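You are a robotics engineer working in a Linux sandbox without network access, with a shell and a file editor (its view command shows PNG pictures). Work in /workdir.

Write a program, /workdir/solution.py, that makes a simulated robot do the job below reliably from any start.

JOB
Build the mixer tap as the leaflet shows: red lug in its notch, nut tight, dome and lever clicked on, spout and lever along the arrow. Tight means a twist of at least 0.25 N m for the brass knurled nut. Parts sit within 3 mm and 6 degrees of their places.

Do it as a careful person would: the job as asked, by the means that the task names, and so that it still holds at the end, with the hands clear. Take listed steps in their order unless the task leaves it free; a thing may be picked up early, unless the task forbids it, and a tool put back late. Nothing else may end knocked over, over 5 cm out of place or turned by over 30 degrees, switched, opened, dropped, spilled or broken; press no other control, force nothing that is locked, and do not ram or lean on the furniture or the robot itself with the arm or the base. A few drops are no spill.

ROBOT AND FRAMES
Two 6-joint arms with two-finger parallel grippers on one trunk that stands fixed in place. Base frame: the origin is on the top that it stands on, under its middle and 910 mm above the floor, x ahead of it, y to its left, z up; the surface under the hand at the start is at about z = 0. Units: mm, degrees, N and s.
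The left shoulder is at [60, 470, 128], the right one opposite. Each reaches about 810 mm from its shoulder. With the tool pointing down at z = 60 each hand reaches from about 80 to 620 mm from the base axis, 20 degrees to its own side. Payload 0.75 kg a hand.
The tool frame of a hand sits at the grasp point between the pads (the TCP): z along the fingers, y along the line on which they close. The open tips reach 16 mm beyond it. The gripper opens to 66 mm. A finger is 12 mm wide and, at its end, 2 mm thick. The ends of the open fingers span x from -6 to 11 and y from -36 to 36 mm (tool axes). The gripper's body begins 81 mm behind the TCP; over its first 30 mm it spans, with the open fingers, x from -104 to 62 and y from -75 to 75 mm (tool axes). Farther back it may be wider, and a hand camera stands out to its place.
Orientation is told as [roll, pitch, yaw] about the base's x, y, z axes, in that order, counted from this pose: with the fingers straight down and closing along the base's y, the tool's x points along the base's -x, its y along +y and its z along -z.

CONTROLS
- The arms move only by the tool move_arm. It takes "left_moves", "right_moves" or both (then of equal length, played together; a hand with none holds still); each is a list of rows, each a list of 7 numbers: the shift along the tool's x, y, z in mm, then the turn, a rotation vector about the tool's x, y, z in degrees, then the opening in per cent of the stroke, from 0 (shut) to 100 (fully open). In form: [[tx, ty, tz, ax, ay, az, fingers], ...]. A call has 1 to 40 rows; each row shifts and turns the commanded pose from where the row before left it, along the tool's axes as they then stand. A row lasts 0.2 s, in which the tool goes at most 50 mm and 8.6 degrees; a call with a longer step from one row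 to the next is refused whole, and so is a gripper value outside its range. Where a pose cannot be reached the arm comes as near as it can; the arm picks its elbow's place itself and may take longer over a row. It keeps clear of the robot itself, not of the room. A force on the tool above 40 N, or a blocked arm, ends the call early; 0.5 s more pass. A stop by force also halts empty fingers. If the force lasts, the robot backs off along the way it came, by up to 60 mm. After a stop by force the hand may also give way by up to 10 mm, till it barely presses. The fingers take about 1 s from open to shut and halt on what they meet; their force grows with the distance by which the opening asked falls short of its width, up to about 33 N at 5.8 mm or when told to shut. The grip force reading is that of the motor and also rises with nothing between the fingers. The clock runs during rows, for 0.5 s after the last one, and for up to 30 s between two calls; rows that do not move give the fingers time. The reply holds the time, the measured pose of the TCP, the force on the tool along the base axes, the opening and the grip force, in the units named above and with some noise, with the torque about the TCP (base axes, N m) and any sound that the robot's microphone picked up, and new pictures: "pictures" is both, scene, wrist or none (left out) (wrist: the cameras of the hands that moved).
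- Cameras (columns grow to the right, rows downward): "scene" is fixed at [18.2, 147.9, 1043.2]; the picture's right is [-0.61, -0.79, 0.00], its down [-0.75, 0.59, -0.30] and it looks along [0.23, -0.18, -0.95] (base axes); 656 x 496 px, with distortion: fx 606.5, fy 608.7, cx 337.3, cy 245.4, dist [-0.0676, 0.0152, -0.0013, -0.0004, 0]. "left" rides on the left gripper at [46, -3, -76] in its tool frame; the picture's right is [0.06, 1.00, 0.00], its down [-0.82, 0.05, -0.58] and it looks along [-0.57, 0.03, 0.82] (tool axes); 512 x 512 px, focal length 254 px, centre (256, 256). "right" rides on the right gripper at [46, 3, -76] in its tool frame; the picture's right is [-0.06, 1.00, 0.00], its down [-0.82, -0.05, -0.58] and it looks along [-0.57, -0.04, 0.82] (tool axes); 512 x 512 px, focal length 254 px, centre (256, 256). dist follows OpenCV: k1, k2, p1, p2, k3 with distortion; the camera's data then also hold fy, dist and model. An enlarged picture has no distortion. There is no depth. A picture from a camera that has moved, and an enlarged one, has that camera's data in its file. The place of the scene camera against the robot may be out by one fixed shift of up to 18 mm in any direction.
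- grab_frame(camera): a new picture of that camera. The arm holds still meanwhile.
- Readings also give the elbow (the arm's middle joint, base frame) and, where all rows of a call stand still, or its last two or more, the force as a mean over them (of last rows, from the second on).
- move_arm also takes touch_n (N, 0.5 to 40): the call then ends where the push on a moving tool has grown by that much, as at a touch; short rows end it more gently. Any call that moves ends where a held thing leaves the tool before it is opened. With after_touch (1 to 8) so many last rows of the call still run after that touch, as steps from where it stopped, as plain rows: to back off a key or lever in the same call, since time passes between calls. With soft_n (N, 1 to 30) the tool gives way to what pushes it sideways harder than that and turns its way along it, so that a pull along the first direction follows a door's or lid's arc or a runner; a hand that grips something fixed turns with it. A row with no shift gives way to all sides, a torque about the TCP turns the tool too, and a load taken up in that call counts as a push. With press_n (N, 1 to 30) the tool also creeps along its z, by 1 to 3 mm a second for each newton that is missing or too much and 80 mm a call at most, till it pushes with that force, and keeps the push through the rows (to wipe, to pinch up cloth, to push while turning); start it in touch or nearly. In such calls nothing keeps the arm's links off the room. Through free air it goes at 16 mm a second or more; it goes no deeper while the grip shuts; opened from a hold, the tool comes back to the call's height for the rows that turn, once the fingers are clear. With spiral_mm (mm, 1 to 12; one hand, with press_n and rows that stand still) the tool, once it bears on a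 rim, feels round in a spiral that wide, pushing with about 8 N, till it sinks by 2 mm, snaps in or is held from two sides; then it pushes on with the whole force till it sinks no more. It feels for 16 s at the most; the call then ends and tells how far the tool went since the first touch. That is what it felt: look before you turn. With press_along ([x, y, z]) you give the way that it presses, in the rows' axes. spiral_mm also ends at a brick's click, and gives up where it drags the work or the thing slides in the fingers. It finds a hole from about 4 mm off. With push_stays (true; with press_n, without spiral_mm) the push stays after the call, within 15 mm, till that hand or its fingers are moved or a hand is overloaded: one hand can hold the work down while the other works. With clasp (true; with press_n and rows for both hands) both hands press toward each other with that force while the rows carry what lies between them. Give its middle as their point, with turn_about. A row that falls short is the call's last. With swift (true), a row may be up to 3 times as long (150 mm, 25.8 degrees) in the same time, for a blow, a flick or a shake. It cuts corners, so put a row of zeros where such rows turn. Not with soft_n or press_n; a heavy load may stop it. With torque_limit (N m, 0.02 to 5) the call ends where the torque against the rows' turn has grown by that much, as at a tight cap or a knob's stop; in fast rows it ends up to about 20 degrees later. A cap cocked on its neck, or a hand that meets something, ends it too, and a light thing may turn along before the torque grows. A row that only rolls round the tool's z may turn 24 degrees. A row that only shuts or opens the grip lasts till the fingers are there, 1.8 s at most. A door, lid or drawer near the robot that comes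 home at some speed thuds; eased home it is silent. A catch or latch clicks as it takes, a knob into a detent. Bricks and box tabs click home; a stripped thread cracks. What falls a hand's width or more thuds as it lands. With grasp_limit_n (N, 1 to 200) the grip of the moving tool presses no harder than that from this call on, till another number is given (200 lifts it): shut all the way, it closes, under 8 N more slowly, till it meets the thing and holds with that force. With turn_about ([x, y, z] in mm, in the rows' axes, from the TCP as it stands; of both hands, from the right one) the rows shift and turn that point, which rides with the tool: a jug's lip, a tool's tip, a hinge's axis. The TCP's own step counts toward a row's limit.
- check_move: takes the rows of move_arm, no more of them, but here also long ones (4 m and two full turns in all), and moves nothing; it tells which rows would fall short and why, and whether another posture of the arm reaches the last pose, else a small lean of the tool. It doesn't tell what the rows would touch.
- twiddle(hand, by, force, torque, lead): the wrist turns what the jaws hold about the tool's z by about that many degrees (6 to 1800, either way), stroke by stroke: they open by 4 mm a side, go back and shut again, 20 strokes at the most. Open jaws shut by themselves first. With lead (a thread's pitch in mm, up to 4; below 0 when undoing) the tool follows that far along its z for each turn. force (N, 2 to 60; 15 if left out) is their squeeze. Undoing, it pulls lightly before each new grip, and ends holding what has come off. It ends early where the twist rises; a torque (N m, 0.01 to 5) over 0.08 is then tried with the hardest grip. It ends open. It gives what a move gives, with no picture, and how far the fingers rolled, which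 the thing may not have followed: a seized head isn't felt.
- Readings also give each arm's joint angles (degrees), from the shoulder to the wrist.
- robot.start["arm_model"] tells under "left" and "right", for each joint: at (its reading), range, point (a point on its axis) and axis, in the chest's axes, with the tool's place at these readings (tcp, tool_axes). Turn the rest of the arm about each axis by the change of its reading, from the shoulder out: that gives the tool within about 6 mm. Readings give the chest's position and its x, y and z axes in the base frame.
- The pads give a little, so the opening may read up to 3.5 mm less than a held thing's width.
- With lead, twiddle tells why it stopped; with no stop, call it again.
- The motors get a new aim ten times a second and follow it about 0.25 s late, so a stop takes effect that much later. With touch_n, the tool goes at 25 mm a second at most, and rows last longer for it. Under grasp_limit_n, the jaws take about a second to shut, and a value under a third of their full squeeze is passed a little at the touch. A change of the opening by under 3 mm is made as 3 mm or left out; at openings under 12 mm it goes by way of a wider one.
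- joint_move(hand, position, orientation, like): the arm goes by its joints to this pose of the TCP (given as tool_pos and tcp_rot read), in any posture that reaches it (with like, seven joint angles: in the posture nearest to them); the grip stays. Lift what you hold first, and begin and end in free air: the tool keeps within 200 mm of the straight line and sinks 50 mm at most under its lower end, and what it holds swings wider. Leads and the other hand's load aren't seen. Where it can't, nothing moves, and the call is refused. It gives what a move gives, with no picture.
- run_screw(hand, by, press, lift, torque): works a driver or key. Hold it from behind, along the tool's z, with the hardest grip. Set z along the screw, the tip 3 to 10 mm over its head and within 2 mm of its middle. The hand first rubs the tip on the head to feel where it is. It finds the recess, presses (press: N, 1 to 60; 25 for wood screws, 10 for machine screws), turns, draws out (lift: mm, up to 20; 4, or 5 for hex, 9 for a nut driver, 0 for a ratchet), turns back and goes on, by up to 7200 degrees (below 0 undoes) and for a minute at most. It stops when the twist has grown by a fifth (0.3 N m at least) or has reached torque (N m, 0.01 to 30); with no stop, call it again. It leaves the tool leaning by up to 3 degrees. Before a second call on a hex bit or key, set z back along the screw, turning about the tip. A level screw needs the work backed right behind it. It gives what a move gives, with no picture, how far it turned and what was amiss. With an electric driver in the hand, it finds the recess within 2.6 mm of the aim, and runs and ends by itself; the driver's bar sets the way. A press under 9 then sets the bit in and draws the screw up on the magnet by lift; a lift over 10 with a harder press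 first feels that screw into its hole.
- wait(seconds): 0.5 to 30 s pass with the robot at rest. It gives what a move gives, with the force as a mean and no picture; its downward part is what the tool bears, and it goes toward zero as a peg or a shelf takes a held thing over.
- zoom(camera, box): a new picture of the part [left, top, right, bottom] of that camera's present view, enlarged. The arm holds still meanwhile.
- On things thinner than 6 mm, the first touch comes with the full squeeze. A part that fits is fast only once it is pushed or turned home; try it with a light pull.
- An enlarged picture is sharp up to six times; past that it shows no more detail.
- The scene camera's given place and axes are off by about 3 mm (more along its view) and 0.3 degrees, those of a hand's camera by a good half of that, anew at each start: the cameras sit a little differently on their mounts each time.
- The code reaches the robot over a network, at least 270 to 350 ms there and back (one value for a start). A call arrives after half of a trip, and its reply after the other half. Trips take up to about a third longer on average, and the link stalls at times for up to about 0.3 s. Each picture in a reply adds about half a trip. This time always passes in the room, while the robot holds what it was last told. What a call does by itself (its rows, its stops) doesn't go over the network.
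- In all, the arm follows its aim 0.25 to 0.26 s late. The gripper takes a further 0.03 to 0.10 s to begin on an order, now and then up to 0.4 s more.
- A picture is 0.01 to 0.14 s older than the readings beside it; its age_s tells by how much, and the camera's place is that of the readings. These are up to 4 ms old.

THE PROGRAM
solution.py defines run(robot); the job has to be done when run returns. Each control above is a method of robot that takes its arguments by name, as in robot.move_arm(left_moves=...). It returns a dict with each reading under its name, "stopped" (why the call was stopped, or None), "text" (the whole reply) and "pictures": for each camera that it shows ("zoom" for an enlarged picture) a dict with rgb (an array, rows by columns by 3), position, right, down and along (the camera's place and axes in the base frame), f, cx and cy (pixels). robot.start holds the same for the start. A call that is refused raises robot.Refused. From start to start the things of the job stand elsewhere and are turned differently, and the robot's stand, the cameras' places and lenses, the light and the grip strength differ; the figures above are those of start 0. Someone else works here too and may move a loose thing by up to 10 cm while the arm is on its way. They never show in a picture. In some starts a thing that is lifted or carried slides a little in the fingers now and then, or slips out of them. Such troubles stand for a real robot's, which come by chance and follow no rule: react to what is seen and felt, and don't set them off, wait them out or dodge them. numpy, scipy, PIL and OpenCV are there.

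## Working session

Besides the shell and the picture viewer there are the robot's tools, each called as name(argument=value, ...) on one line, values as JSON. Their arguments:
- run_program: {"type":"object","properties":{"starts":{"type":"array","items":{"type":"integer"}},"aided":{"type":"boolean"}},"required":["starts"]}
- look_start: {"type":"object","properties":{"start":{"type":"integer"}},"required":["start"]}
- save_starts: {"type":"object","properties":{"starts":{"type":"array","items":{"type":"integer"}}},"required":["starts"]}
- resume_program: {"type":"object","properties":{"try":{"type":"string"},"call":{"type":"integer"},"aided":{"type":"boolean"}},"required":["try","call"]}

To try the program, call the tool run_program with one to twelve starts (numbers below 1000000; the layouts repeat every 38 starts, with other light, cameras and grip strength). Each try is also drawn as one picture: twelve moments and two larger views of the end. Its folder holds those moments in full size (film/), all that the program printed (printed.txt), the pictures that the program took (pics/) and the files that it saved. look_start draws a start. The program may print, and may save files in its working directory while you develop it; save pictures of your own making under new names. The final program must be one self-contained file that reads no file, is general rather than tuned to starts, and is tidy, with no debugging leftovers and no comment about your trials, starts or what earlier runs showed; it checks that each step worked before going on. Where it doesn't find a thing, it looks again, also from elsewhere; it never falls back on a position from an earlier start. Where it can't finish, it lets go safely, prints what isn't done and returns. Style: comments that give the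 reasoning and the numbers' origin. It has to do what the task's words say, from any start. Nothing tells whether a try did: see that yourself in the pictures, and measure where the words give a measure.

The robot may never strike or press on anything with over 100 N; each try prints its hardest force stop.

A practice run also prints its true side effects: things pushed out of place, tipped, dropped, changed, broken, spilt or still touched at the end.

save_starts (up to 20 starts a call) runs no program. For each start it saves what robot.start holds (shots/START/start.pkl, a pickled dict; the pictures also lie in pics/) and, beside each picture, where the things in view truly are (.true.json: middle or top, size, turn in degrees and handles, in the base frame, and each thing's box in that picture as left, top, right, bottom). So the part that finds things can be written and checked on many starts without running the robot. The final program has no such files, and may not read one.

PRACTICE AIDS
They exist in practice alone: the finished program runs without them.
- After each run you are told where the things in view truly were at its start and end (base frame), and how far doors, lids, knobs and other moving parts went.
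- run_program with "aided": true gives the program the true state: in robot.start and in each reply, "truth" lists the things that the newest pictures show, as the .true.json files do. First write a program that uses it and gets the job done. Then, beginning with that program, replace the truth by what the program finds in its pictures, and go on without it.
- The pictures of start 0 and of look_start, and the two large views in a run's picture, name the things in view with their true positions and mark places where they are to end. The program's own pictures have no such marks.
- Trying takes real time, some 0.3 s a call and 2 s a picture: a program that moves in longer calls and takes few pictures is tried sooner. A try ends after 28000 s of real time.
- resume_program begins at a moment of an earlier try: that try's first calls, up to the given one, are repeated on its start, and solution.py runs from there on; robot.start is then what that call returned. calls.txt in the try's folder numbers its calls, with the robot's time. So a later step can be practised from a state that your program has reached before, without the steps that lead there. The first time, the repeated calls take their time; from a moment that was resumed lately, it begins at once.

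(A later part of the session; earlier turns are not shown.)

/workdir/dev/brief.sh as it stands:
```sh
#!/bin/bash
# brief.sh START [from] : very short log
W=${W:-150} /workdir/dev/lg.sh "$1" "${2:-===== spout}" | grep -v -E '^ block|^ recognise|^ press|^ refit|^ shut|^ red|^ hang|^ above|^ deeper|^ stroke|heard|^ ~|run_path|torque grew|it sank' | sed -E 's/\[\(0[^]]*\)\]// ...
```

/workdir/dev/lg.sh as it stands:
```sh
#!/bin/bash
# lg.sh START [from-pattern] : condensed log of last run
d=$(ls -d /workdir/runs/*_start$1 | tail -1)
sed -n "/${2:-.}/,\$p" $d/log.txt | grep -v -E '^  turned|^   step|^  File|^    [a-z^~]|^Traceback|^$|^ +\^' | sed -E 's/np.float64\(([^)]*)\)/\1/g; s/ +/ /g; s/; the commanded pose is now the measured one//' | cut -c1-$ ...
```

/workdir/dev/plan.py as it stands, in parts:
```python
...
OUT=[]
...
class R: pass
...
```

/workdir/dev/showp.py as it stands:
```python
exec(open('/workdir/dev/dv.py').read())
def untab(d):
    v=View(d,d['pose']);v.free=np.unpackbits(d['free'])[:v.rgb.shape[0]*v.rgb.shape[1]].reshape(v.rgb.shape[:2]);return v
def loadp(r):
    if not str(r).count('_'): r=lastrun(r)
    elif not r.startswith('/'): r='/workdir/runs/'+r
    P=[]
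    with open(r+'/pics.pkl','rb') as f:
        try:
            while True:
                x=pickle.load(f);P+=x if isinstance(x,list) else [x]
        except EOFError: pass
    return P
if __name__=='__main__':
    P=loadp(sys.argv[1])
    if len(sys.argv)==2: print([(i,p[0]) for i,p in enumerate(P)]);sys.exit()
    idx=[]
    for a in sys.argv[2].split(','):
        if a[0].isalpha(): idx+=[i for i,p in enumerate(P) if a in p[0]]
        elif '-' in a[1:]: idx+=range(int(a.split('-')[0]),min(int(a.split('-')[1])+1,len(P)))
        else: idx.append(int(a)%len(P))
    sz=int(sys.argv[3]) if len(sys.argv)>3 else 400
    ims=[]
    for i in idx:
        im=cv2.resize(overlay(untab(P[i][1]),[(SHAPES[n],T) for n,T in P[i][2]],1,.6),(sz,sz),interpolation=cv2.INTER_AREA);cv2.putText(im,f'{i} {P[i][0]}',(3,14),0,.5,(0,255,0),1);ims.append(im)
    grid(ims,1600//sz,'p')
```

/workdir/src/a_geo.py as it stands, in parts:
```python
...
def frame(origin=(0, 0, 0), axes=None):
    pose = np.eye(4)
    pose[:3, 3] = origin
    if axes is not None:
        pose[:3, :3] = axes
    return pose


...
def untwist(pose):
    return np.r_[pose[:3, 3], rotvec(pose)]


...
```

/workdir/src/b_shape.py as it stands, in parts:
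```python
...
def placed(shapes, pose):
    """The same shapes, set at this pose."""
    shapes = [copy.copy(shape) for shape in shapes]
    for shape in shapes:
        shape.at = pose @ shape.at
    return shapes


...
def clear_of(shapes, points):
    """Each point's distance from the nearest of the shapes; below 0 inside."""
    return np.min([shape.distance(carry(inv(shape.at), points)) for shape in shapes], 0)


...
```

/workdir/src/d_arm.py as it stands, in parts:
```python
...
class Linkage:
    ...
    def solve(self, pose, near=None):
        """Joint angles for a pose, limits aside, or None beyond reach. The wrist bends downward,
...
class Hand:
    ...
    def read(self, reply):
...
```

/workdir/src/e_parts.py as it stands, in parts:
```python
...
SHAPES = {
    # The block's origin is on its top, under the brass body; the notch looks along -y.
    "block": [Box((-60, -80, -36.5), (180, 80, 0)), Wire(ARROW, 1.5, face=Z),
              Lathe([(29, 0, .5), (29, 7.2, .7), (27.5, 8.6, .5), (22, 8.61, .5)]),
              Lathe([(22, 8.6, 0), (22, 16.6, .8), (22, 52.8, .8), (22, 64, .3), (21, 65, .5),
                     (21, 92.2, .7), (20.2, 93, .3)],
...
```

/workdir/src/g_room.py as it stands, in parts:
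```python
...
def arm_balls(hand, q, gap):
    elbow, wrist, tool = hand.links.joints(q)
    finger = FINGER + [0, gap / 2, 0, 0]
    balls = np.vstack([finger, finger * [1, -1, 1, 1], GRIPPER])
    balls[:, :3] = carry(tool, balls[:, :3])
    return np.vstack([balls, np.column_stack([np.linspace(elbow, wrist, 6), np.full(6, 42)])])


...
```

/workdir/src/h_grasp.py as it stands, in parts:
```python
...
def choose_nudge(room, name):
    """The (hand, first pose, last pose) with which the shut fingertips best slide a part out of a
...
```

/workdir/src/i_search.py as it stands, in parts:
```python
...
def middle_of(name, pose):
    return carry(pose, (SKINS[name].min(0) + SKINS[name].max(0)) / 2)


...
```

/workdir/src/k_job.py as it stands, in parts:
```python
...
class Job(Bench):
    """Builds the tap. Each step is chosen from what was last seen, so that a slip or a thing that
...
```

```bash
cd /workdir; W=190 dev/lg.sh 70 '===== cartridge' | grep -v -E '^ recognise|^ red|run_path' | head -70
```

```text
===== cartridge 340.2 293.9
choose cartridge 22.93 ('left', 35.2, 'lean', 90, 'way', 0)
choose cartridge aside 12.86 ('left', 35.2, 'lean', 90, 'way', 11.1)
 refit cartridge 0.55 361 1 [ 1.11 -1. 0.67 0.34 -0.42 -3.76]
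 shut cartridge t=358.9 gap=33.2 F=[-0.2 -1.5 6.7] T=[0.14 0.05 0.03]
 refit cartridge 0.49 267 1 [-0.14 0.19 0.52 -0.06 -0.21 -1.29]
inspect cartridge 0.55 0.53 763 mid [113. 145. 19.] tilt 108 yaw 86
choose cartridge 11.61 ('left', 35.2, 'lean', 55, 'way', 0)
 refit cartridge 0.64 415 1 [-1.73 -1.2 1.16 0.78 0.41 -0.98]
 shut cartridge t=396.5 gap=33.5 F=[-1.5 -1.2 3.8] T=[ 0.03 -0.06 0.05]
 refit cartridge 0.67 336 1 [-0.59 -0.36 0.48 -0.39 -0.13 -0.49]
CHAOS drop cartridge [176.63 84.55 138.53] 128.93
TROUBLE Trouble('the held thing left the tool')
inspect cartridge 0.55 0.58 841 mid [188. 85. 86.] tilt 90 yaw 62
FORCED nudge cartridge [188. 85. 86.]
nudge cartridge 4.17 ('left', 'lean', 20, array([-44.46, 122.16]))
 expected [149. 198. 86.]
inspect cartridge 0.04 0.04 450 mid [153. 204. 84.] tilt 98 yaw 57
inspect cartridge 0.49 0.53 798 mid [212. 108. 28.] tilt 88 yaw 90
choose cartridge inf None
choose cartridge aside 13.33 ('left', 10.5, 'lean', 45, 'way', 0)
 refit cartridge 0.55 436 3 [-0.33 2.71 3.52 0.72 0.59 0.24]
 shut cartridge t=515.3 gap=10.5 F=[-0.3 0.1 -0.1] T=[-0.04 -0.03 0.07]
 refit cartridge 0.44 357 3 [-1.52 -8.42 -2.38 -7.77 2.1 5.07]
inspect cartridge 0.1 0.1 554 mid [ 199. -102. 108.] tilt 2 yaw -158
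inspect cartridge 0.57 0.6 582 mid [262. -64. 85.] tilt 89 yaw 42
choose cartridge inf None
choose cartridge aside inf None
nudge cartridge 14.57 ('right', 'lean', 44, array([ -0., -180.]))
inspect cartridge 0.06 0.06 468 mid [ 262. -227. 86.] tilt 88 yaw 39
inspect cartridge 0.66 0.66 736 mid [ 228. -107. 85.] tilt 89 yaw 32
choose cartridge inf None
choose cartridge aside 10.55 ('right', 10.5, 'lean', 60, 'way', 0)
 refit cartridge 0.52 430 1 [-0.43 0.23 -0.21 0.8 0.07 0.03]
 shut cartridge t=678.9 gap=8.0 F=[-0.1 -0.8 0.4] T=[0.12 0.01 0.04]
 refit cartridge 0.47 356 1 [ 0.15 -1.06 -2.96 -0.26 0.99 0.13]
TROUBLE Trouble('the right arm finds no clear way')
inspect cartridge 0.61 0.61 699 mid [ 229. -107. 87.] tilt 90 yaw 33
choose cartridge inf None
choose cartridge aside 10.24 ('right', 10.5, 'lean', 60, 'way', 0)
 refit cartridge 0.58 424 1 [-0.24 2.57 -0.16 0.76 -0.5 -0.47]
 shut cartridge t=721.5 gap=8.0 F=[-0.7 -2.2 1.6] T=[0.01 0.01 0.02]
 refit cartridge 0.6 341 3 [-0.55 -1.12 -4.41 0.25 0.96 2.24]
TROUBLE Trouble('the right arm finds no clear way')
inspect cartridge 0.73 0.69 794 mid [ 233. -105. 86.] tilt 89 yaw 35
choose cartridge inf None
choose cartridge aside 10.5 ('right', 10.5, 'lean', 60, 'way', 0)
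 refit cartridge 0.57 424 1 [-0.4 1.35 0.13 0.27 -0.28 0.13]
 shut cartridge t=762.7 gap=7.8 F=[-0.4 1.8 3.2] T=[-0.12 0.03 -0.08]
 refit cartridge 0.61 349 1 [-0.32 10.93 -1.85 8.72 -0.17 -5.74]
TROUBLE Trouble('the right arm finds no clear way')
inspect cartridge 0.6 0.58 727 mid [ 231. -105. 87.] tilt 90 yaw 35
choose cartridge inf None
choose cartridge aside 10.39 ('right', 10.5, 'lean', 60, 'way', 0)
 refit cartridge 0.59 425 1 [-0.46 2.81 -0.44 1.07 -0.19 -0.34]
 shut cartridge t=809.7 gap=8.0 F=[ 0.3 0. -0.5] T=[ 0. 0.06 -0.01]
 refit cartridge 0.62 344 1 [-1.16 -0.65 -1.77 1.41 0.35 2.34]
TROUBLE Trouble('the right arm finds no clear way')
inspect cartridge 0.67 0.66 761 mid [240. -99. 87.] tilt 89 yaw 38
choose cartridge inf None
choose cartridge aside 10.74 ('right', 10.5, 'lean', 45, 'way', 0)
 refit cartridge 0.61 438 1 [ 1.36 1.74 0.04 0.75 -1.13 0.13]
 shut cartridge t=857.1 gap=22.5 F=[-0.2 -1.4 0.2] T=[-0.05 0.02 -0.03]
TROUBLE Missing('cartridge')
inspect cartridge 0.76 0.71 803 mid [239. -97. 86.] tilt 89 yaw 39
choose cartridge inf None
choose cartridge aside 10.6 ('right', 10.5, 'lean', 45, 'way', 0)
 refit cartridge 0.65 436 1 [ 0.44 0.9 0.1 0.68 -0.66 0.21]
 shut cartridge t=890.4 gap=8.0 F=[ 0.3 3.5 -0.1] T=[ 0.06 0.02 -0.02]
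 !! t=892.4 gap=0.0 F=[ 0.4 -0.2 -2.4] T=[0.11 0.07 0.02] stopped in row 5 (right hand): the held thing left the tool []
```

View /workdir/runs/031_start70/film.png

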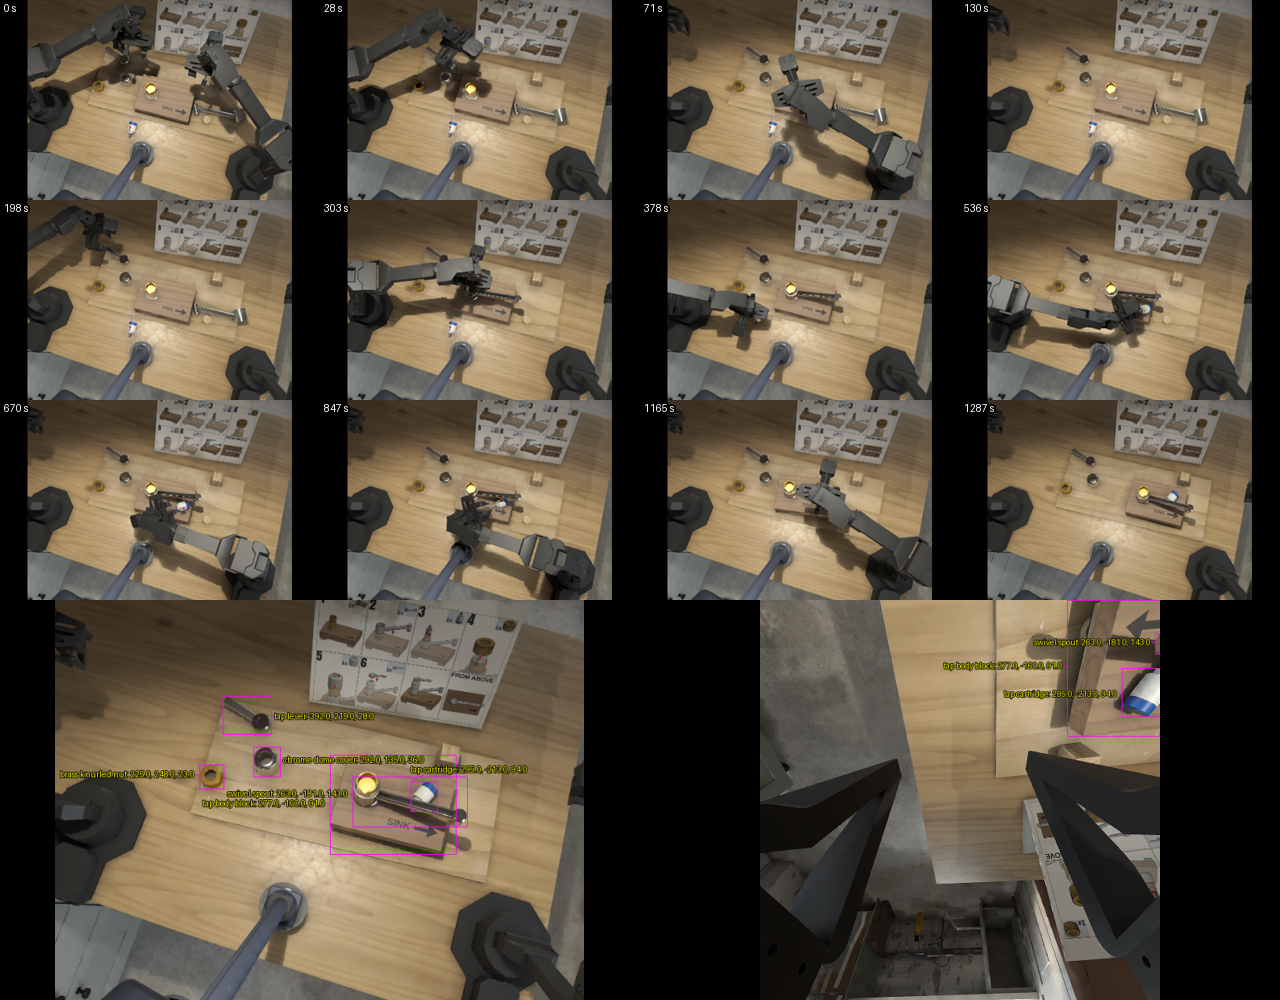

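```bash
cd /workdir && W=190 dev/lg.sh 70 '===== cartridge' | grep -v -E '^ recognise|^ red|run_path' | tail -n +71 | head -60
```

```text
 ~~~~~~~~~~~^^^^^^^^^^^^^^^^^^^^^^^^^^^^^^^^^^^^^^^^^^^^^^^^^
TROUBLE Trouble('stopped in row 5 (right hand): the held thing left the tool')
inspect cartridge 0.61 0.62 766 mid [245. -97. 86.] tilt 89 yaw 41
choose cartridge inf None
choose cartridge aside 10.94 ('right', 10.5, 'lean', 45, 'way', 0)
 refit cartridge 0.62 436 1 [ 0.78 1.27 -0.19 0.72 -0.85 0.09]
 shut cartridge t=926.5 gap=8.0 F=[ 0.4 0.5 -0. ] T=[0.1 0.08 0.04]
 refit cartridge 0.56 286 1 [ 0.61 0.55 -4.07 -0.02 -0.42 -4.92]
TROUBLE Trouble('the right arm finds no clear way')
inspect cartridge 0.39 0.42 642 mid [245. -97. 87.] tilt 89 yaw 40
choose cartridge inf None
choose cartridge aside 11.29 ('right', 10.5, 'lean', 45, 'way', 0)
 refit cartridge 0.62 436 1 [ 0.82 3. 0.66 1.41 -0.92 0.02]
 shut cartridge t=974.6 gap=8.0 F=[ 0.3 3.8 -0.1] T=[0.02 0.04 0. ]
 refit cartridge 0.63 317 1 [-1.42 -1.76 -3.73 -0.36 1.11 -2.71]
TROUBLE Trouble('the right arm finds no clear way')
inspect cartridge 0.7 0.73 739 mid [246. -96. 85.] tilt 89 yaw 42
choose cartridge inf None
choose cartridge aside 10.89 ('right', 10.5, 'lean', 45, 'way', 0)
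 refit cartridge 0.63 437 1 [ 0.14 0.81 0.56 0.91 -0.57 0.05]
 shut cartridge t=1019.5 gap=8.0 F=[ 0.3 5.1 -0.1] T=[-0.07 0.02 -0.04]
 refit cartridge 0.63 311 1 [ 0.19 -0.76 -4.88 -0.15 0.07 -3.41]
TROUBLE Trouble('the right arm finds no clear way')
inspect cartridge 0.53 0.49 659 mid [247. -94. 87.] tilt 89 yaw 42
choose cartridge inf None
choose cartridge aside 11.45 ('right', 10.5, 'lean', 45, 'way', 0)
 refit cartridge 0.63 436 1 [ 0.24 3.14 0.24 1. -0.7 0.38]
 shut cartridge t=1063.6 gap=22.5 F=[ 0.5 4.9 -0.5] T=[-0.04 -0.02 -0.04]
TROUBLE Missing('cartridge')
inspect cartridge 0.67 0.73 858 mid [248. -94. 86.] tilt 89 yaw 42
choose cartridge inf None
choose cartridge aside 12.17 ('right', 10.5, 'lean', 60, 'way', 0)
 refit cartridge 0.61 427 1 [-0.33 1.86 0.24 0.84 -0.76 0.3 ]
 shut cartridge t=1096.3 gap=8.0 F=[-0.1 1. 0.8] T=[-0.06 0.02 -0.07]
 refit cartridge 0.47 325 1 [-0.18 -0.97 -1.98 0.32 -0.46 2.71]
TROUBLE Trouble('the right arm finds no clear way')
inspect cartridge 0.44 0.41 742 mid [249. -92. 87.] tilt 88 yaw 41
choose cartridge inf None
choose cartridge aside 12.9 ('right', 10.5, 'lean', 60, 'way', 0)
 refit cartridge 0.63 425 1 [-1.05 2.67 -0.23 1.05 -1.09 -0.49]
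 shut cartridge t=1141.7 gap=8.0 F=[-0.4 0.9 1.8] T=[-0.08 0.01 -0.08]
 refit cartridge 0.21 348 1 [-0.69 2.16 -0.58 3.12 0.11 -2.04]
TROUBLE Missing('cartridge')
inspect cartridge 0.32 0.42 706 mid [258. -88. 87.] tilt 89 yaw 52
inspect cartridge 0.5 0.48 750 mid [258. -88. 87.] tilt 88 yaw 51
choose cartridge inf None
choose cartridge aside inf None
nudge cartridge 12.32 ('right', 'lean', 40, array([ -0., -180.]))
 !! t=1244.1 gap=65.5 F=[2.3 2.8 1.7] T=[-0.08 0.07 -0.02] None ['heard: pop']
inspect cartridge 0.11 0.11 444 mid [ 255. -245. 86.] tilt 106 yaw -114
inspect cartridge 0.63 0.63 464 mid [ 293. -218. 93.] tilt 90 yaw -116
```

```bash
cd /workdir && for s in 72 73 74 75 58; do echo "#### $s"; W=120 dev/brief.sh $s '===== cartridge' | grep -v -E '^ click|^stroke|since the first touch|=====|held thing left|choose [a-z]* inf' | sed -E "s/[(),']//g; s/cartridge/car/; s/inspect/I/; s/choose/C/; s/tilt /t/; s/yaw /y/; s/ mid//; s/lean //; s/\. / /g" | tr '\n' '|' | sed 's/|CHAOS/\nCHAOS/g'; echo; done
```

```text
#### 72
C car 0.1 left 35.2 0 way 0
CHAOS drop car [172.41 99.33 165.05] 82.0|I car 0.66 0.61 724 [174 123 25.] t90 y-67|FORCED nudge car [174 123 25.]|nudge car 8.7 left 20 array[-88.63 15.63]| expected [ 96 138 25.]|I car 0.32 0.26 725 [ 95 141 21.] t100 y-49|I car 0.65 0.57 697 [ 85 141 18.] t107 y-50|C car 15.1 left 35.2 55 way 3.5|C car aside 8.35 left 35.2 60 way 0|I car 0.56 0.64 818 [300 76 101.] t1 y-115|C car 0.88 left 35.2 8 way 0|check car 0.55  [ 0.4 -0.14 64.6 -0.03 -0.05 -0.06]|C nut 1.16 left 48.7 0 way 0
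CHAOS drop nut [202.93 175.48 155.23] 74.33|I nut 0.73 0.73 611 [ 97 199 23.] t90 y81|FORCED nudge nut [ 97 199 23.]|nudge nut 2.36 left 0 array[ 0 50.]| expected [ 96 239 23.]|I nut 0.67 0.71 545 [ 98 258 23.] t90 y86|C nut 8.92 left 48.7 55 way 0|check nut 0.71  [ 0 -0.31 85.01 0.49 0.29 -74.78]|check nut 0.67  [ -0.11 0.3 80.88 0.51 -0.28 121.19]|C dome 0.08 left 55.2 0 way 0|TROUBLE Missingdome|I dome 0.28 0.28 739 [246 208 30.] t156 y-88|I dome 0.7 0.7 643 [254 213 37.] t0 y-89|C dome 0.09 left 55.2 0 way 0
CHAOS drop dome [220.11 120.9 137.69] 82.86|I dome 0.68 0.67 851 [270 144 36.] t180 y-90|FORCED nudge dome [270 144 36.]|nudge dome 4.81 left 28 array[-112.58 65 ]| expected [165 203 36.]|I dome 0.06 0.06 698 [163 206 27.] t157 y-89|I dome 0.66 0.66 846 [201 145 36.] t180 y-91|C dome aside inf None|nudge dome 3.9 left 20 array[-68.94 57.85]|I dome 0.68 0.68 847 [132 198 36.] t180 y-91|C dome aside 13.38 left 55.2 135 way 8.6|I dome 0.59 0.59 408 [131 192 35.] t90 y89|C dome 4.18 left 55.2 32 way 0|check dome 0.64  [ -0.21 -0.25 64.82 -0.38 0.2 -45.05]|check dome 0.55  [ -0.4 -0.41 63.66 -0.7 0.08 -44.98]|C lever 1.72 left 45 0 way 0
CHAOS drop lever [274.69 163.92 166.4 ] 82.17|I lever 0.6 0.62 703 [401 143 15.] t175 y-20|FORCED nudge lever [401 143 15.]|nudge lever 3.23 left 0 array[-99.59 83.56]| expected [310 221 15.]|I lever 0.55 0.62 650 [331 219 19.] t171 y-15|C lever aside 12.68 left 45 135 way 8|I lever 0.23 0.24 688 [318 227 53.] t91 y153|I lever 0.54 0.64 793 [314 238 26.] t90 y142|C lever aside 3.39 left 5.2 90 way 0|I lever 0.35 0.48 744 [320 241 34.] t146 y119|C lever 21.65 left 45 90 way 0|C lever aside 9.67 left 45 120 way 8| !! t=1663.8 gap=65.9 F=[ 0.4 -0.7 0.8] T=[0.07 0.04 0.13] stopped in row 6 left hand: the force on the tool changed b|TROUBLE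 Trouble"stopped in row 6 left hand: the force on the tool changed by as much as was asked; the commanded pose|I lever 0.4 0.56 751 [329 233 32.] t146 y103|C lever 22.08 left 45 90 way 0|C lever aside 9.74 left 45 120 way 8|TROUBLE Missinglever|I lever 0.37 0.37 767 [338 220 22.] t167 y83|C lever aside 13.85 left 45 135 way 8|I lever 0.15 0.16 840 [345 221 55.] t76 y-53|I lever 0.51 0.57 746 [371 211 26.] t91 y-56|C lever aside 4.12 left 5.2 90 way 0|I lever 0.58 0.63 988 [372 216 28.] t0 y153|C lever 2.07 left 45 0 way 0|check lever 0.56  [ 0.24 -0.13 119.85 1.42 0.2 1.73]|check spout 0.45  [ 0.38 0.1 7.14 0.78 -0.29 -0.79]|
#### 73
C car 3.86 left 35.2 20 way 0
CHAOS drop car [258.74 96.63 156.55] 54.52|I car 0.56 0.6 770 [280 84 99.] t1 y-47|FORCED nudge car [280 84 99.]|nudge car 4.71 left 20 array[-115.7  137.89]| expected [167 216 99.]|I car 0.07 0.07 507 [172 215 99.] t22 y130|I car 0.58 0.6 780 [191 164 25.] t89 y17|C car 6.88 left 35.2 32 way 0|check car 0.59  [-0.57 0.28 63.75 0.1 0.2 -0.08]|C nut 0.97 left 48.7 16 way 0
CHAOS drop nut [264.79 212.29 131.78] 99.33|I nut 0.33 0.25 540 [211 333 21.] t102 y178|I nut 0.24 0.24 614 [188 376 10.] t89 y92|I nut 0.39 0.38 594 [229 354 84.] t97 y-2|I nut 0.1 0.09 563 [329 276 31.] t67 y-6|check nut 0.18  [ 0.37 -2.51 79.23 3 -1 0.01]|I nut 0.28 0.27 814 [290 203 83.] t165 y-93|I nut 0.24 0.24 594 [ 380 -190 27.] t95 y-1|I nut 0.16 0.16 736 [ 188 -187 8.] t163 y-91|I nut 0.17 0.17 503 [ 155 -430 90.] t104 y138|I nut 0.33 0.34 572 [513 48 81.] t134 y-94|FORCED nudge nut [513 48 81.]|nudge nut 10.02 left 28 array[ -44.46 -122.16]| expected [473 -63 81.]|I nut 0.29 0.22 536 [465 -63 91.] t80 y-98|I nut 0.31 0.33 546 [ 328 -115 77.] t108 y-36|I nut 0.29 0.19 523 [ 387 -232 39.] t90 y179|I nut 0.32 0.32 613 [ 442 -138 19.] t109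 y-88|I nut 0.28 0.28 618 [ 442 -188 23.] t116 y-96|check nut 0.18  [ 0.37 2.49 81.98 -2.24 0.66 -0 ]|I nut 0.27 0.27 992 [287 201 85.] t7 y-91|I nut 0.27 0.2 509 [ 382 -224 20.] t112 y6|I nut 0.18 0.18 705 [ 203 -196 3.] t149 y-97|I nut 0.25 0.18 344 [183 455 32.] t90 y-91|I nut 0.32 0.35 516 [515 50 76.] t138 y-94|C nut 20.14 left 48.7 90 way 0|C nut aside inf None|TROUBLE Missingnut|I nut 0.46 0.49 496 [523 47 77.] t53 y-85|C nut 20.53 left 48.7 90 way 0|C nut aside inf None|TROUBLE Missingnut|I nut 0.37 0.38 461 [520 36 77.] t72 y-100|I nut 0.08 0.06 485 [411 189 91.] t89 y-136|I nut 0.15 0.12 546 [409 194 32.] t65 y65|I nut 0.18 0.14 515 [397 151 102.] t110 y-47|I nut 0.12 0.12 745 [413 131 18.] t159 y-90|check nut 0.13  [ 0.59 -1.14 82.65 1.2 2.86 -0 ]|I nut 0.05 0.05 477 [ 198 -470 34.] t86 y-4|I nut 0.31 0.31 610 [ 395 -190 41.] t93 y178|I nut 0.15 0.15 728 [ 189 -188 5.] t160 y-90|I nut 0.12 0.12 720 [169 329 9.] t143 y-89|I nut 0.34 0.34 519 [513 46 83.] t141 y-88|C nut 23.01 left 48.7 90 way 0|C nut aside inf None|TROUBLE Missingnut|I nut 0.32 0.35 517 [519 51 84.] t137 y-91|I nut 0.05 0.05 512 [448 201 28.] t88 y-162|I nut 0.07 0.07 594 [399 192 90.] t95 y-2|I nut 0.27 0.27 598 [527 51 84.] t84 y-69|I nut 0.08 0.08 484 [457 159 35.] t103 y-178|check nut 0.17  [ 0.46 -2.54 78.79 3.63 -1.37 -0 ]|I nut 0.76 0.76 561 [290 203 84.] t79 y78|C nut 2.28 left 48.7 25 way 0|check nut 0.57  [ 0.53 0.02 84.43 -0.36 -0.13 89.19]|check nut 0.68  [ -0.02 -0.06 79.95 -0.24 -0.25 -70.1 ]|C dome 1.54 left 55.2 20 way 0
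CHAOS drop dome [315.4 78.71 150.85] 81.17|TROUBLE Troublea pose is out of reach| !! t=2026.8 gap=66.0 F=[ 2.1 -0.6 -0.7] T=[ 0.01 -0.05 0.06] None [left hand out of reach approached as far as the ar|I dome 0.11 0.11 581 [291 214 8.] t141 y-90|I dome 0.6 0.59 430 [463 205 29.] t89 y-74|FORCED nudge dome [463 205 29.]|nudge dome 3.25 left 20 array[-32.14 -38.3 ]| expected [438 174 29.]|I dome 0.1 0.1 367 [447 178 27.] t97 y-77|I dome 0.58 0.57 463 [471 163 28.] t88 y115|C dome 14.62 left 55.2 78 way 0|C dome aside 9.17 left 55.2 90 way 8.7|I dome 0.63 0.62 386 [476 151 29.] t90 y-170|C dome 4.84 left 55.2 32 way 0|check dome 0.58  [ 0.41 -0.05 63.57 -0.1 -0.02 -44.83]|check dome 0.62  [ -0.06 0.15 62.94 0.06 0.3 -44.39]|C lever 3.18 left 45 20 way 0
CHAOS drop lever [333.54 205.4 169.07] 100.84|I lever 0.27 0.38 380 [528 247 12.] t76 y-93|I lever 0.24 0.27 775 [505 227 75.] t73 y-103|I lever 0.4 0.46 536 [324 128 27.] t91 y-96|FORCED nudge lever [324 128 27.]|nudge lever 2.45 left 0 array[-15.63 88.63]| expected [309 207 27.]|I lever 0.12 0.13 605 [289 189 42.] t95 y-98|I lever 0.55 0.62 768 [328 170 26.] t90 y-22|C lever aside 3.37 left 5.2 87 way 0|I lever 0.56 0.6 1087 [334 170 27.] t1 y-74|C lever 3.48 left 45 20 way 0|check lever 0.57  [ -0.08 0.54 118.01 -0.69 0.64 -0.81]|check spout 0.54  [-0.48 -0.05 8.44 -0.09 0.52 0.98]|
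#### 74
C car 0.06 left 35.2 0 way 0
CHAOS drop car [177.7 143.72 158.62] 82.61|I car 0.53 0.53 463 [195 312 25.] t89 y172|FORCED nudge car [195 312 25.]|nudge car 5.07 left 20 array[ 83.56 -99.59]| expected [271 219 25.]|I car 0.14 0.14 446 [267 225 19.] t110 y177|I car 0.46 0.4 718 [236 220 24.] t90 y87|C car 10.02 left 35.2 45 way 3.3|check car 0.43  [ 0.07 -1.03 71.84 -3.18 -1.07 28.92]|C car 0.01 left 35.2 0 way 0|check car 0.45  [-0.19 -0.24 64.17 -0.45 -0.24 -1.47|C nut 1.21 left 48.7 0 way 0
CHAOS drop nut [231.38 184.02 163.95] 82.93|I nut 0.51 0.51 807 [282 255 22.] t179 y-91|FORCED nudge nut [282 255 22.]|nudge nut 1.24 left 0 array[ -8.68 -49.24]| expected [276 220 22.]|I nut 0.51 0.51 807 [276 216 22.] t180 y-91|C nut aside 18.53 left 48.7 150 way 11.1|I nut 0.65 0.64 497 [198 189 30.] t90 y75|C nut 6.71 left 48.7 45 way 0|I nut 0.27 0.27 730 [195 191 17.] t133 y40|I nut 0.57 0.57 806 [183 201 23.] t178 y-90|C nut aside 16.52 left 48.7 150 way 8.8|I nut 0.59 0.58 599 [182 199 30.] t91 y89|C nut 4.82 left 48.7 32 way 0|check nut 0.54  [-0.42 -0.31 84.99 0.15 -0.36 91.02]|check nut 0.58  [ -0.85 -0.33 80.17 -0.02 0.04 -118.29]|C dome 0.04 left 55.2 0 way 0
CHAOS drop dome [141.39 280.87 148.19] 79.26|TROUBLE Troublea pose is out of reach|I dome 0.08 0.09 617 [144 313 29.] t11 y-83|I dome 0.08 0.07 397 [185 469 93.] t83 y-2|I dome 0.14 0.15 448 [160 82 83.] t68 y-117|I dome 0.1 0.1 433 [117 376 93.] t95 y-2|I dome 0.29 0.18 446 [305 357 33.] t81 y1|check dome 0.25  [ 0.47 0.11 61.84 -3.08 1.61 -0 ]|I dome 0.04 0.04 506 [ 204 -484 21.] t40 y-102|I dome 0.26 0.25 532 [ 400 -221 29.] t82 y177|I dome 0.19 0.19 482 [ 169 -419 84.] t119 y178|I dome 0.1 0.1 714 [354 -94 30.] t157 y-93|I dome 0.27 0.27 521 [163 84 87.] t89 y152|I dome 0.21 0.17 444 [ 401 -224 23.] t84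 y-5|I dome 0.14 0.13 481 [ 237 -322 14.] t106 y84|I dome 0.44 0.42 412 [ 400 -327 7.] t79 y-2|FORCED nudge dome [ 400 -327 7.]|nudge dome 1.19 right 0 array[-38.3  -32.14]| expected [ 367 -351 7.]|I dome 0.09 0.09 554 [ 373 -339 6.] t91 y1|I dome 0.21 0.2 412 [ 400 -223 30.] t91 y-2|I dome 0.42 0.39 396 [ 238 -323 9.] t79 y2|C dome 3.45 right 55.2 32 way 0|TROUBLE Missingdome|I dome 0.31 0.31 532 [ 240 -322 6.] t82 y1|I dome 0.41 0.42 394 [ 331 -137 19.] t89 y-117|C dome 13.18 right 55.2 65 way 0|C dome aside 7.92 right 55.2 60 way 0|TROUBLE Missingdome|I dome 0.32 0.21 445 [ 331 -137 22.] t89 y-117|I dome 0.31 0.19 429 [ 452 -308 31.] t76 y-86|I dome 0.25 0.28 347 [320 -56 86.] t109 y-37|I dome 0.3 0.29 506 [ 404 -214 43.] t77 y3|I dome 0.2 0.2 524 [ 401 -262 25.] t91 y180|check dome 0.23  [-0.79 0.21 63.1 0.81 0.98 0 ]|I dome 0.35 0.34 523 [ 407 -222 33.] t90 y178|I dome 0.06 0.06 560 [ 171 -429 90.] t112 y-84|I dome 0.13 0.12 320 [ 384 -269 35.] t74 y178|I dome 0.19 0.19 585 [ 215 -208 29.] t22 y-93|I dome 0.29 0.29 563 [ 284 -101 89.] t93 y154|I dome 0.2 0.17 444 [ 400 -226 17.] t77 y3|I dome 0.14 0.14 452 [ 236 -325 19.] t105 y89|I dome 0.08 0.1 364 [341 -85 43.] t29 y-88|
#### 75
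C car 0.35 left 35.2 0 way 0
CHAOS drop car [214.4 99.03 135.28] 81.09|I car 0.72 0.72 468 [104 131 16.] t90 y-93|FORCED nudge car [104 131 16.]|nudge car 4.48 left 0 array[-25  43.3]| expected [ 86 164 16.]|I car 0.66 0.68 689 [ 98 160 17.] t90 y-102|C car 9.84 left 35.2 32 way 3.5|check car 0.51  [ -0.58 -0.86 71.45 -4.2 1.6 -45.62|C car 0.16 right 35.2 8 way 0|check car 0.35  [ 0.44 -1.02 65.56 0.24 -0.24 0.87]|C nut 0.57 left 48.7 0 way 0
CHAOS drop nut [300.26 117.51 132.71] 84.36|I nut 0.39 0.29 519 [257 317 82.] t108 y2|I nut 0.35 0.27 523 [238 317 27.] t98 y-4|I nut 0.33 0.32 593 [283 300 28.] t111 y-12|I nut 0.3 0.19 564 [301 313 90.] t72 y-4|check nut 0.21  [-1.45 -1.73 82.16 0.54 0.62 -0 ]|I nut 0.65 0.75 460 [277 137 35.] t89 y-89|FORCED nudge nut [277 137 35.]|nudge nut inf None|TROUBLE Troubleneither hand can take the nut|I nut 0.77 0.79 572 [277 137 35.] t89 y-89|C nut 14.73 left 48.7 78 way 0|C nut aside 12.85 left 48.7 90 way 11.0|TROUBLE Missingnut|I nut 0.72 0.8 515 [276 134 36.] t89 y-88|C nut 14.91 left 48.7 78 way 0|C nut aside 11.62 left 48.7 90 way 10.8|I nut 0.75 0.75 474 [361 -20 36.] t89 y-118|C nut 5.82 right 48.7 45 way 0|check nut 0.44  [ -0.21 -0.56 87.44 3.44 8.36 163.13]|C nut 0.13 left 48.7 8 way 0|check nut 0.64  [ -0.31 -0.12 86.79 3.67 8.5 164.69]|check nut 0.68  [ -0.04 -0.27 80.02 0.04 0.14 -121.19]|C dome 0.13 left 55.2 8 way 0|TROUBLE Missingdome|I dome 0.19 0.19 740 [317 163 46.] t154 y-90|I dome 0.74 0.73 645 [324 180 39.] t1 y-89|C dome 0.13 left 55.2 8 way 0
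CHAOS drop dome [299.57 123.69 133.59] 91.77|I dome 0.29 0.29 530 [243 325 38.] t77 y1|I dome 0.69 0.69 525 [287 128 39.] t89 y159|FORCED nudge dome [287 128 39.]|nudge dome 3.64 left 20 array[-65  112.58]| expected [226 230 39.]|I dome 0.1 0.1 428 [224 223 36.] t108 y153|I dome 0.55 0.55 525 [221 206 38.] t89 y146|C dome 3.97 left 55.2 32 way 0|check dome 0.58  [ -0.42 -0.63 64.46 0.09 0.09 -134.98]|check dome 0.54  [ 0 -0.5 63.75 0.02 0.27 -135.22]|C lever 2.11 left 45 0 way 0
CHAOS drop lever [258.55 243.63 162.88] 81.81|I lever 0.57 0.65 794 [226 256 27.] t91 y144|FORCED nudge lever [226 256 27.]|nudge lever 1.91 left 0 array[-46.98 17.1 ]| expected [189 270 27.]|I lever 0.51 0.59 789 [190 263 23.] t91 y151|C lever aside inf None|nudge lever 2.14 left 0 array[-50 0.]|I lever 0.53 0.62 782 [151 267 22.] t91 y147|C lever aside inf None|nudge lever 2.81 left 0 array[ 43.3 -25 ]|I lever 0.49 0.59 719 [166 255 23.] t91 y151|C lever aside inf None|nudge lever 2.37 left 0 array[49.24 8.68]|I lever 0.52 0.6 794 [196 267 24.] t92 y147|C lever aside 5.32 left 5.2 90 way 0|I lever 0.58 0.59 1070 [329 342 21.] t2 y-68|C lever 1.72 left 45 0 way 0|check lever 0.6  [ -0.13 -0.47 118.24 -0.51 0.2 -0.33]|check spout 0.47  [-0.2 0 8.29 0.59 -0.45 -0.47]|
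#### 58
C car 0.84 left 35.2 10 way 0
CHAOS drop car [163.17 52.97 152.49] 83.64|I car 0.7 0.65 646 [ 64 117 16.] t90 y66|FORCED nudge car [ 64 117 16.]|nudge car 6.04 left 20 array[25  43.3]| expected [ 83 148 16.]|I car 0.7 0.65 637 [ 82 149 16.] t90 y67|C car 7.74 left 35.2 55 way 0|check car 0.56  [ 0.19 -0.35 65.09 -0.14 -0.03 -3.58|C nut 2.43 left 48.7 10 way 0
CHAOS drop nut [244.12 206.26 142.56] 93.79|I nut 0.78 0.78 998 [187 184 22.] t0 y-90|FORCED nudge nut [187 184 22.]|nudge nut 1.91 left 0 array[-46.98 17.1 ]| expected [150 199 22.]|I nut 0.82 0.82 1000 [150 196 22.] t0 y-90|C nut 2.41 left 48.7 10 way 0|check nut 0.64  [ -0.09 -0.08 85.24 0.12 -0.1 131.06]|check nut 0.58  [ -0.05 0.07 80.6 0.43 -1.2 176.81]|C dome 0.54 left 55.2 16 way 0
CHAOS drop dome [236.44 53.1 145.87] 97.23|I dome 0.59 0.59 424 [176 83 36.] t90 y-119|FORCED nudge dome [176 83 36.]|nudge dome 4.25 left 0 array[122.16 44.46]| expected [285 124 36.]|I dome 0.13 0.12 538 [278 120 32.] t64 y-134|I dome 0.33 0.33 529 [272 325 23.] t84 y-3|I dome 0.7 0.7 407 [291 103 35.] t89 y-158|C dome 8.69 right 55.2 55 way 0|check dome 0.49  [ -0.11 -0.44 63.9 -0.87 0.56 -44.56]|check dome 0.44  [ -0.32 -0.41 63.06 -0.8 0.28 -44.64]|C lever 2.99 left 45 10 way 0|TROUBLE Missinglever|I lever 0.06 0.07 747 [390 364 12.] t159 y172|I lever 0.46 0.53 1071 [465 340 17.] t2 y175|C lever 3.02 left 45 10 way 0
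CHAOS drop lever [459.22 277.26 162.32] 96.76|I lever 0.56 0.58 755 [380 198 17.] t172 y1|FORCED nudge lever [380 198 17.]|nudge lever 1.1 left 0 array[-32.14 38.3 ]| expected [353 229 17.]|I lever 0.54 0.6 762 [355 223 18.] t172 y-13|C lever aside 12.42 left 45 135 way 8|I lever 0.23 0.26 736 [361 223 60.] t97 y-12|I lever 0.51 0.55 761 [376 211 24.] t91 y-24|C lever aside 4.67 left 5.2 90 way 0|I lever 0.51 0.56 1050 [377 216 26.] t2 y162|C lever 7.98 left 45 32 way 0|check lever 0.1  [ 1.76 1.9 130.88 0.76 -2.78 -171.21]|I lever 0.49 0.55 972 [322 147 25.] t1 y-162|C lever 2.96 left 45 10 way 0|check lever 0.49  [ 0.51 -1.65 118.47 -0.6 -1.09 -2.08]|check spout 0.54  [-0.3 -1.1 10.32 0.6 0.06 -0.32]|
```

```bash
cd /workdir && W=170 dev/lg.sh 58 'lever 7.98' | grep -v -E '^ recognise|^ red|run_path|^ ~' | head -22; echo; W=170 dev/lg.sh 74 'nut 6.71' | grep -v -E '^ recognise|^ red|run_path|^ ~' | head -8; python3 dev/showp.py 70 | tr -d "'" | tr ')' '\n' | grep -n . | sed -n '24,50p' | tr '\n' ' '; grep -n "" runs/031_start70/calls.txt | sed -n '495,515p' | cut -c1-140
```

```text
24:, (23, block 25:, (24, check spout 26:, (25, check spout 27:, (26, refit cartridge 28:, (27, refit cartridge 29:, (28, insp cartridge 30:, (29, insp cartridge 31:, (30, refit cartridge 32:, (31, refit cartridge 33:, (32, insp cartridge 34:, (33, insp cartridge 35:, (34, insp cartridge 36:, (35, insp cartridge 37:, (36, insp cartridge 38:, (37, insp cartridge 39:, (38, refit cartridge 40:, (39, refit cartridge 41:, (40, insp cartridge 42:, (41, insp cartridge 43:, (42, insp cartridge 44:, (43, insp cartridge 45:, (44, insp cartridge 46:, (45, insp cartridge 47:, (46, insp cartridge 48:, (47, insp cartridge 49:, (48, refit cartridge 50:, (49, refit cartridge 495:495 1185.9 s move_arm
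496:496 1186.2 s grab_frame
497:497 1192.9 s move_arm
498:498 1193.2 s zoom
499:499 1199.2 s move_arm
500:500 1199.5 s zoom
501:501 1220.5 s move_arm
502:502 1221.9 s move_arm
503:503 1223.3 s move_arm
504:504 1225.7 s move_arm
505:505 1231.1 s move_arm
506:506 1236.5 s move_arm
507:507 1237.9 s move_arm
508:508 1240.1 s move_arm
509:509 1244.1 s move_arm
510:510 1244.4 s zoom
511:511 1249.2 s move_arm
512:512 1249.5 s zoom
513:513 1253.1 s move_arm
514:514 1253.4 s grab_frame
515:515 1255.6 s move_arm
```

```bash
cd /workdir && W=170 dev/lg.sh 58 'lever  7.98' | grep -v -E '^ recognise|^ red|run_path|^ ~' | head -22; echo; W=170 dev/lg.sh 74 'nut  6.71' | grep -v -E '^ recognise|^ red|run_path|^ ~' | head -8; cat > /tmp/t3.py <<'EOF'
exec(open('/workdir/dev/plan.py').read().split('for s in')[0])
exec(open('/workdir/dev/showp.py').read().split("if __name__")[0].split('\n',1)[1])
P=loadp('031_start70')
r=R();r.start=pickle.load(open(f'/workdir/shots/32/start.pkl','rb'));j=Job(r)
for tag,v,items in P[:-20]:
    if tag.startswith(('insp','check','block')):
        for n,T in items: j.poses[n]=T
idx=[i for i,p in enumerate(P) if p[0]=='insp cartridge' and np.linalg.norm(middle_of('cartridge',p[2][0][1])-[258,-88,87])<3]
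print(idx,len(P))
j.poses['cartridge']=P[idx[-1]][2][0][1]
print({n:untwist(T) for n,T in j.poses.items()})
h,a,b=choose_nudge(j.room,'cartridge');print(OUT,untwist(a),a[:3,:3])
for k in np.linspace(0,1,19):
    T=frame(k*(b-a)[:3,3])@a;q=h.links.solve(T);B=arm_balls(h,q,0)
    c=clear_of(placed(SHAPES['spout'],j.poses['spout']),B[:,:3])-B[:,3];c2=clear_of(placed(SHAPES['block'],j.poses['block']),B[:,:3])-B[:,3]
    print(round(k*180),c.min().round(),c.argmin(),c2.min().round(),c2.argmin())
EOF
python3 /tmp/t3.py; ls runs/031_start70/film
```

```text
choose lever 7.98 ('left', 45, 'lean', 32, 'way', 0)
 refit lever 0.52 404 1 [ 0.29 1.05 -0.29 -0.84 0.58 -0.86]
 shut lever t=1472.3 gap=43.9 F=[ 1.4 -2.1 0.9] T=[-0.01 -0.06 0.05]
 refit lever 0.39 231 3 [-3.67 -4.22 0.76 1.65 -1.08 2.41]
 refit lever 0.32 260 1 [ 0.25 -0.15 0.11 0.18 0.6 -0.87]
 block 0.29 199 1 top moved [-0.39 -1.38 -1.07] [-0.23 0.22 -0.36]
 above [ 0.39 0.01 132.31 0.02 0.05 -0.11] t=1498.2 gap=43.9 F=[ 2.9 -6.9 1.1] T=[ 0.03 0.06 -0.03]
 press 5 {} [ 0.63 0.99 127.82 -0.36 -0.01 -0.09] t=1501.6 gap=43.9 F=[ 4.4 -7. 5.6] T=[ 0.13 0.09 -0.08]
 !! t=1518.6 gap=43.9 F=[ 0.7 -1.9 7. ] T=[-0.22 -0.06 0.14] None ['the left tool went since the first touch: [0.4, 2.5, 0.1]']
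 press 6 {'spiral_mm': np.int64(3)} [ 0.77 2.99 128.14 -2.44 -1.82 1.83] t=1518.6 gap=43.9 F=[ 0.7 -1.9 7. ] T=[-0.22 -0.06 0.14]
 press 7 {} [ 0.56 3.23 128.33 -2.51 -2. 1.54] t=1520.7 gap=43.9 F=[ 3.9 -9.8 7.7] T=[-0.23 0.07 0.12]
 press 3 {'turned': np.int64(8)} [ -1.89 7.71 129.5 -2.3 -1.49 -6.49] t=1523.1 gap=43.9 F=[-1.8 3.9 4.2] T=[-0.17 0. 0.1 ]
 press 3 {'turned': np.int64(-16)} [ -1.07 5.5 129.14 -0.74 -0.95 8.7 ] t=1526.7 gap=43.9 F=[ 3.8 -5.1 4.5] T=[ 0.01 0.1 -0.08]
 press 3 {'turned': np.int64(8)} [ -2.91 7.78 129.3 -1.74 -1.62 1.58] t=1529.1 gap=43.9 F=[-0.7 4.9 5.1] T=[-0.12 0. 0.06]
 press 9 {} [ -2.67 7.6 129.26 -2.19 -1.6 1.41] t=1531.1 gap=43.9 F=[ 0.7 1.7 10. ] T=[-0.17 0.05 0.07]
 !! t=1542.8 gap=43.9 F=[1.5 0.4 7.6] T=[-0.07 0.02 0.03] None ['the left tool went since the first touch: [-9.0, 2.9, 0.1]']
 press 6 {'spiral_mm': np.int64(5)} [-12.36 6.35 129.37 -1.75 -1.47 0.52] t=1542.8 gap=43.9 F=[1.5 0.4 7.6] T=[-0.07 0.02 0.03]
 refit lever 0.3 260 1 [-0.04 -0.73 -1.57 0.13 0.44 -1.6 ]
 block 0.24 179 6 top moved [-0.42 0.02 -0.36] [ 0.03 0.13 -0. ]
 above [ 0.26 -0.18 133.27 0.26 0.09 0.12] t=1554.3 gap=43.9 F=[ 4.9 -9.7 0.8] T=[ 0.08 0.08 -0.05]
 press 5 {} [ -0.92 0.71 126.69 -0.93 -0.71 0.05] t=1557.7 gap=43.9 F=[ 4.2 -7.4 4.3] T=[ 0.1 0.06 -0.05]
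 !! t=1573.5 gap=43.9 F=[-0.7 1. 6.8] T=[ 0.12 0.11 -0.1 ] stopped in row 5 (left hand): it sank and bears again, or is held from two sides ['the left tool went since the

choose nut 6.71 ('left', 48.7, 'lean', 45, 'way', 0)
 refit nut 0.63 329 1 [1.07 2.93 1.74 0.51 1.04 0. ]
 shut nut t=772.3 gap=46.0 F=[-0.4 0.5 3. ] T=[-0.07 -0.02 -0.01]
 !! t=774.4 gap=23.0 F=[ 0.3 -0.5 -2.6] T=[-0.02 -0.06 0.03] stopped in row 5 (left hand): the held thing left the tool []
TROUBLE Trouble('stopped in row 5 (left hand): the held thing left the tool')
inspect nut 0.27 0.27 730 mid [195. 191. 17.] tilt 133 yaw 40
inspect nut 0.57 0.57 806 mid [183. 201. 23.] tilt 178 yaw -90
choose nut inf None
[91, 92, 93, 94] 99
{'spout': array([251.35,  29.25,  76.16,   0.4 ,  -0.05, -88.03]), 'nut': array([222.92, 281.55,   8.13,   1.43,  -0.18, -89.77]), 'dome': array([288.85, 167.69,   9.42,   0.86,  -0.08, -90.33]), 'cartridge': array([ 284.7 , -106.8 ,   83.95,  -62.03,  -62.09,   13.13]), 'lever': array([380.04, 213.9 ,   6.9 ,  -0.03,  -2.91,  74.49]), 'block': array([251.64,  28.81,  66.04,   0.41,   0.05, -88.44])}
["nudge cartridge 11.3 ('right', 'lean', 44, array([  31.26, -177.27]))"] [264.43 -51.23  86.7  156.7  -38.57 -64.44] [[ 0.63 -0.36 -0.69]
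 [-0.44 -0.9   0.07]
 [-0.64  0.26 -0.72]]
0 3.0 10 4.0 16
10 7.0 10 4.0 16
20 10.0 12 4.0 16
30 12.0 12 4.0 16
40 14.0 12 4.0 16
50 16.0 31 4.0 16
60 17.0 31 4.0 16
70 18.0 12 4.0 16
80 16.0 12 4.0 16
90 16.0 12 4.0 16
100 19.0 12 4.0 16
110 22.0 42 10.0 16
120 20.0 42 18.0 14
130 19.0 42 27.0 14
140 20.0 42 35.0 17
150 23.0 42 44.0 25
160 27.0 42 52.0 25
170 32.0 42 60.0 25
180 38.0 42 68.0 24
00_0s.png
01_28s.png
02_71s.png
03_130s.png
04_198s.png
05_303s.png
06_378s.png
07_536s.png
08_670s.png
09_847s.png
10_1165s.png
11_1287s.png
```

```bash
cd /workdir && W=150 dev/lg.sh 58 'lever  7.98' | grep -v -E '^ recognise|^ red|run_path|^ ~' | sed -n '23,32p'; python3 - <<'EOF'
import sys
sys.argv=['x']
exec(open('/workdir/dev/showp.py').read().split("if __name__")[0])
P=loadp('031_start58');print([(i,p[0]) for i,p in enumerate(P)][-34:])
EOF
```

```text
 press 6 {'spiral_mm': np.int64(3)} [ 1.3 3.03 125.74 -2.6 -1.06 -0.84] t=1573.5 gap=43.9 F=[-0.7 1. 6.8] T=[ 0.12 0.11 -0.1 ]
 press 7 {} [ 1.4 3.07 125.67 -2.91 -1.2 -0.72] t=1575.3 gap=43.9 F=[ 3.2 -3.2 7.4] T=[ 0.13 0.09 -0.08]
 press 1 {} [ 1.42 3.09 125.65 -2.85 -1.28 -0.72] t=1577.8 gap=43.9 F=[ 0.8 -0.5 2.6] T=[ 0.12 0.12 -0.09]
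 block 0.38 1532 1 top moved [-0.16 2.51 1.82] [ 0.05 -0.21 0.14]
check lever 0.1 [(0.09, 400), (0.09, 375), (0.22, 54), (0.04, 54)] [ 1.76 1.9 130.88 0.76 -2.78 -171.21]
inspect lever 0.49 0.55 972 mid [322. 147. 25.] tilt 1 yaw -162
choose lever 2.96 ('left', 45, 'lean', 10, 'way', 0)
 refit lever 0.7 412 3 [ 6.34 -3.26 1.44 -0.35 -1.52 0.02]
 shut lever t=1658.3 gap=43.6 F=[ 1.9 -1.7 0.2] T=[-0.05 -0.09 0. ]
 refit lever 0.56 342 1 [ 1.21 1.09 0.2 0.77 -0.29 -0.73]
[(99, 'refit lever'), (100, 'refit lever'), (101, 'insp lever'), (102, 'insp lever'), (103, 'insp lever'), (104, 'insp lever'), (105, 'refit lever'), (106, 'refit lever'), (107, 'insp lever'), (108, 'insp lever'), (109, 'refit lever'), (110, 'refit lever'), (111, 'refit lever'), (112, 'block'), (113, 'refit lever'), (114, 'block'), (115, 'block'), (116, 'block'), (117, 'check lever'), (118, 'check lever'), (119, 'insp lever'), (120, 'insp lever'), (121, 'refit lever'), (122, 'refit lever'), (123, 'refit lever'), (124, 'block'), (125, 'block'), (126, 'block'), (127, 'check lever'), (128, 'check lever'), (129, 'block'), (130, 'block'), (131, 'check spout'), (132, 'check spout')]
```

```bash
cd /workdir && python3 dev/showp.py 58 109-114,121-124 400
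```

```text
(no output)
```

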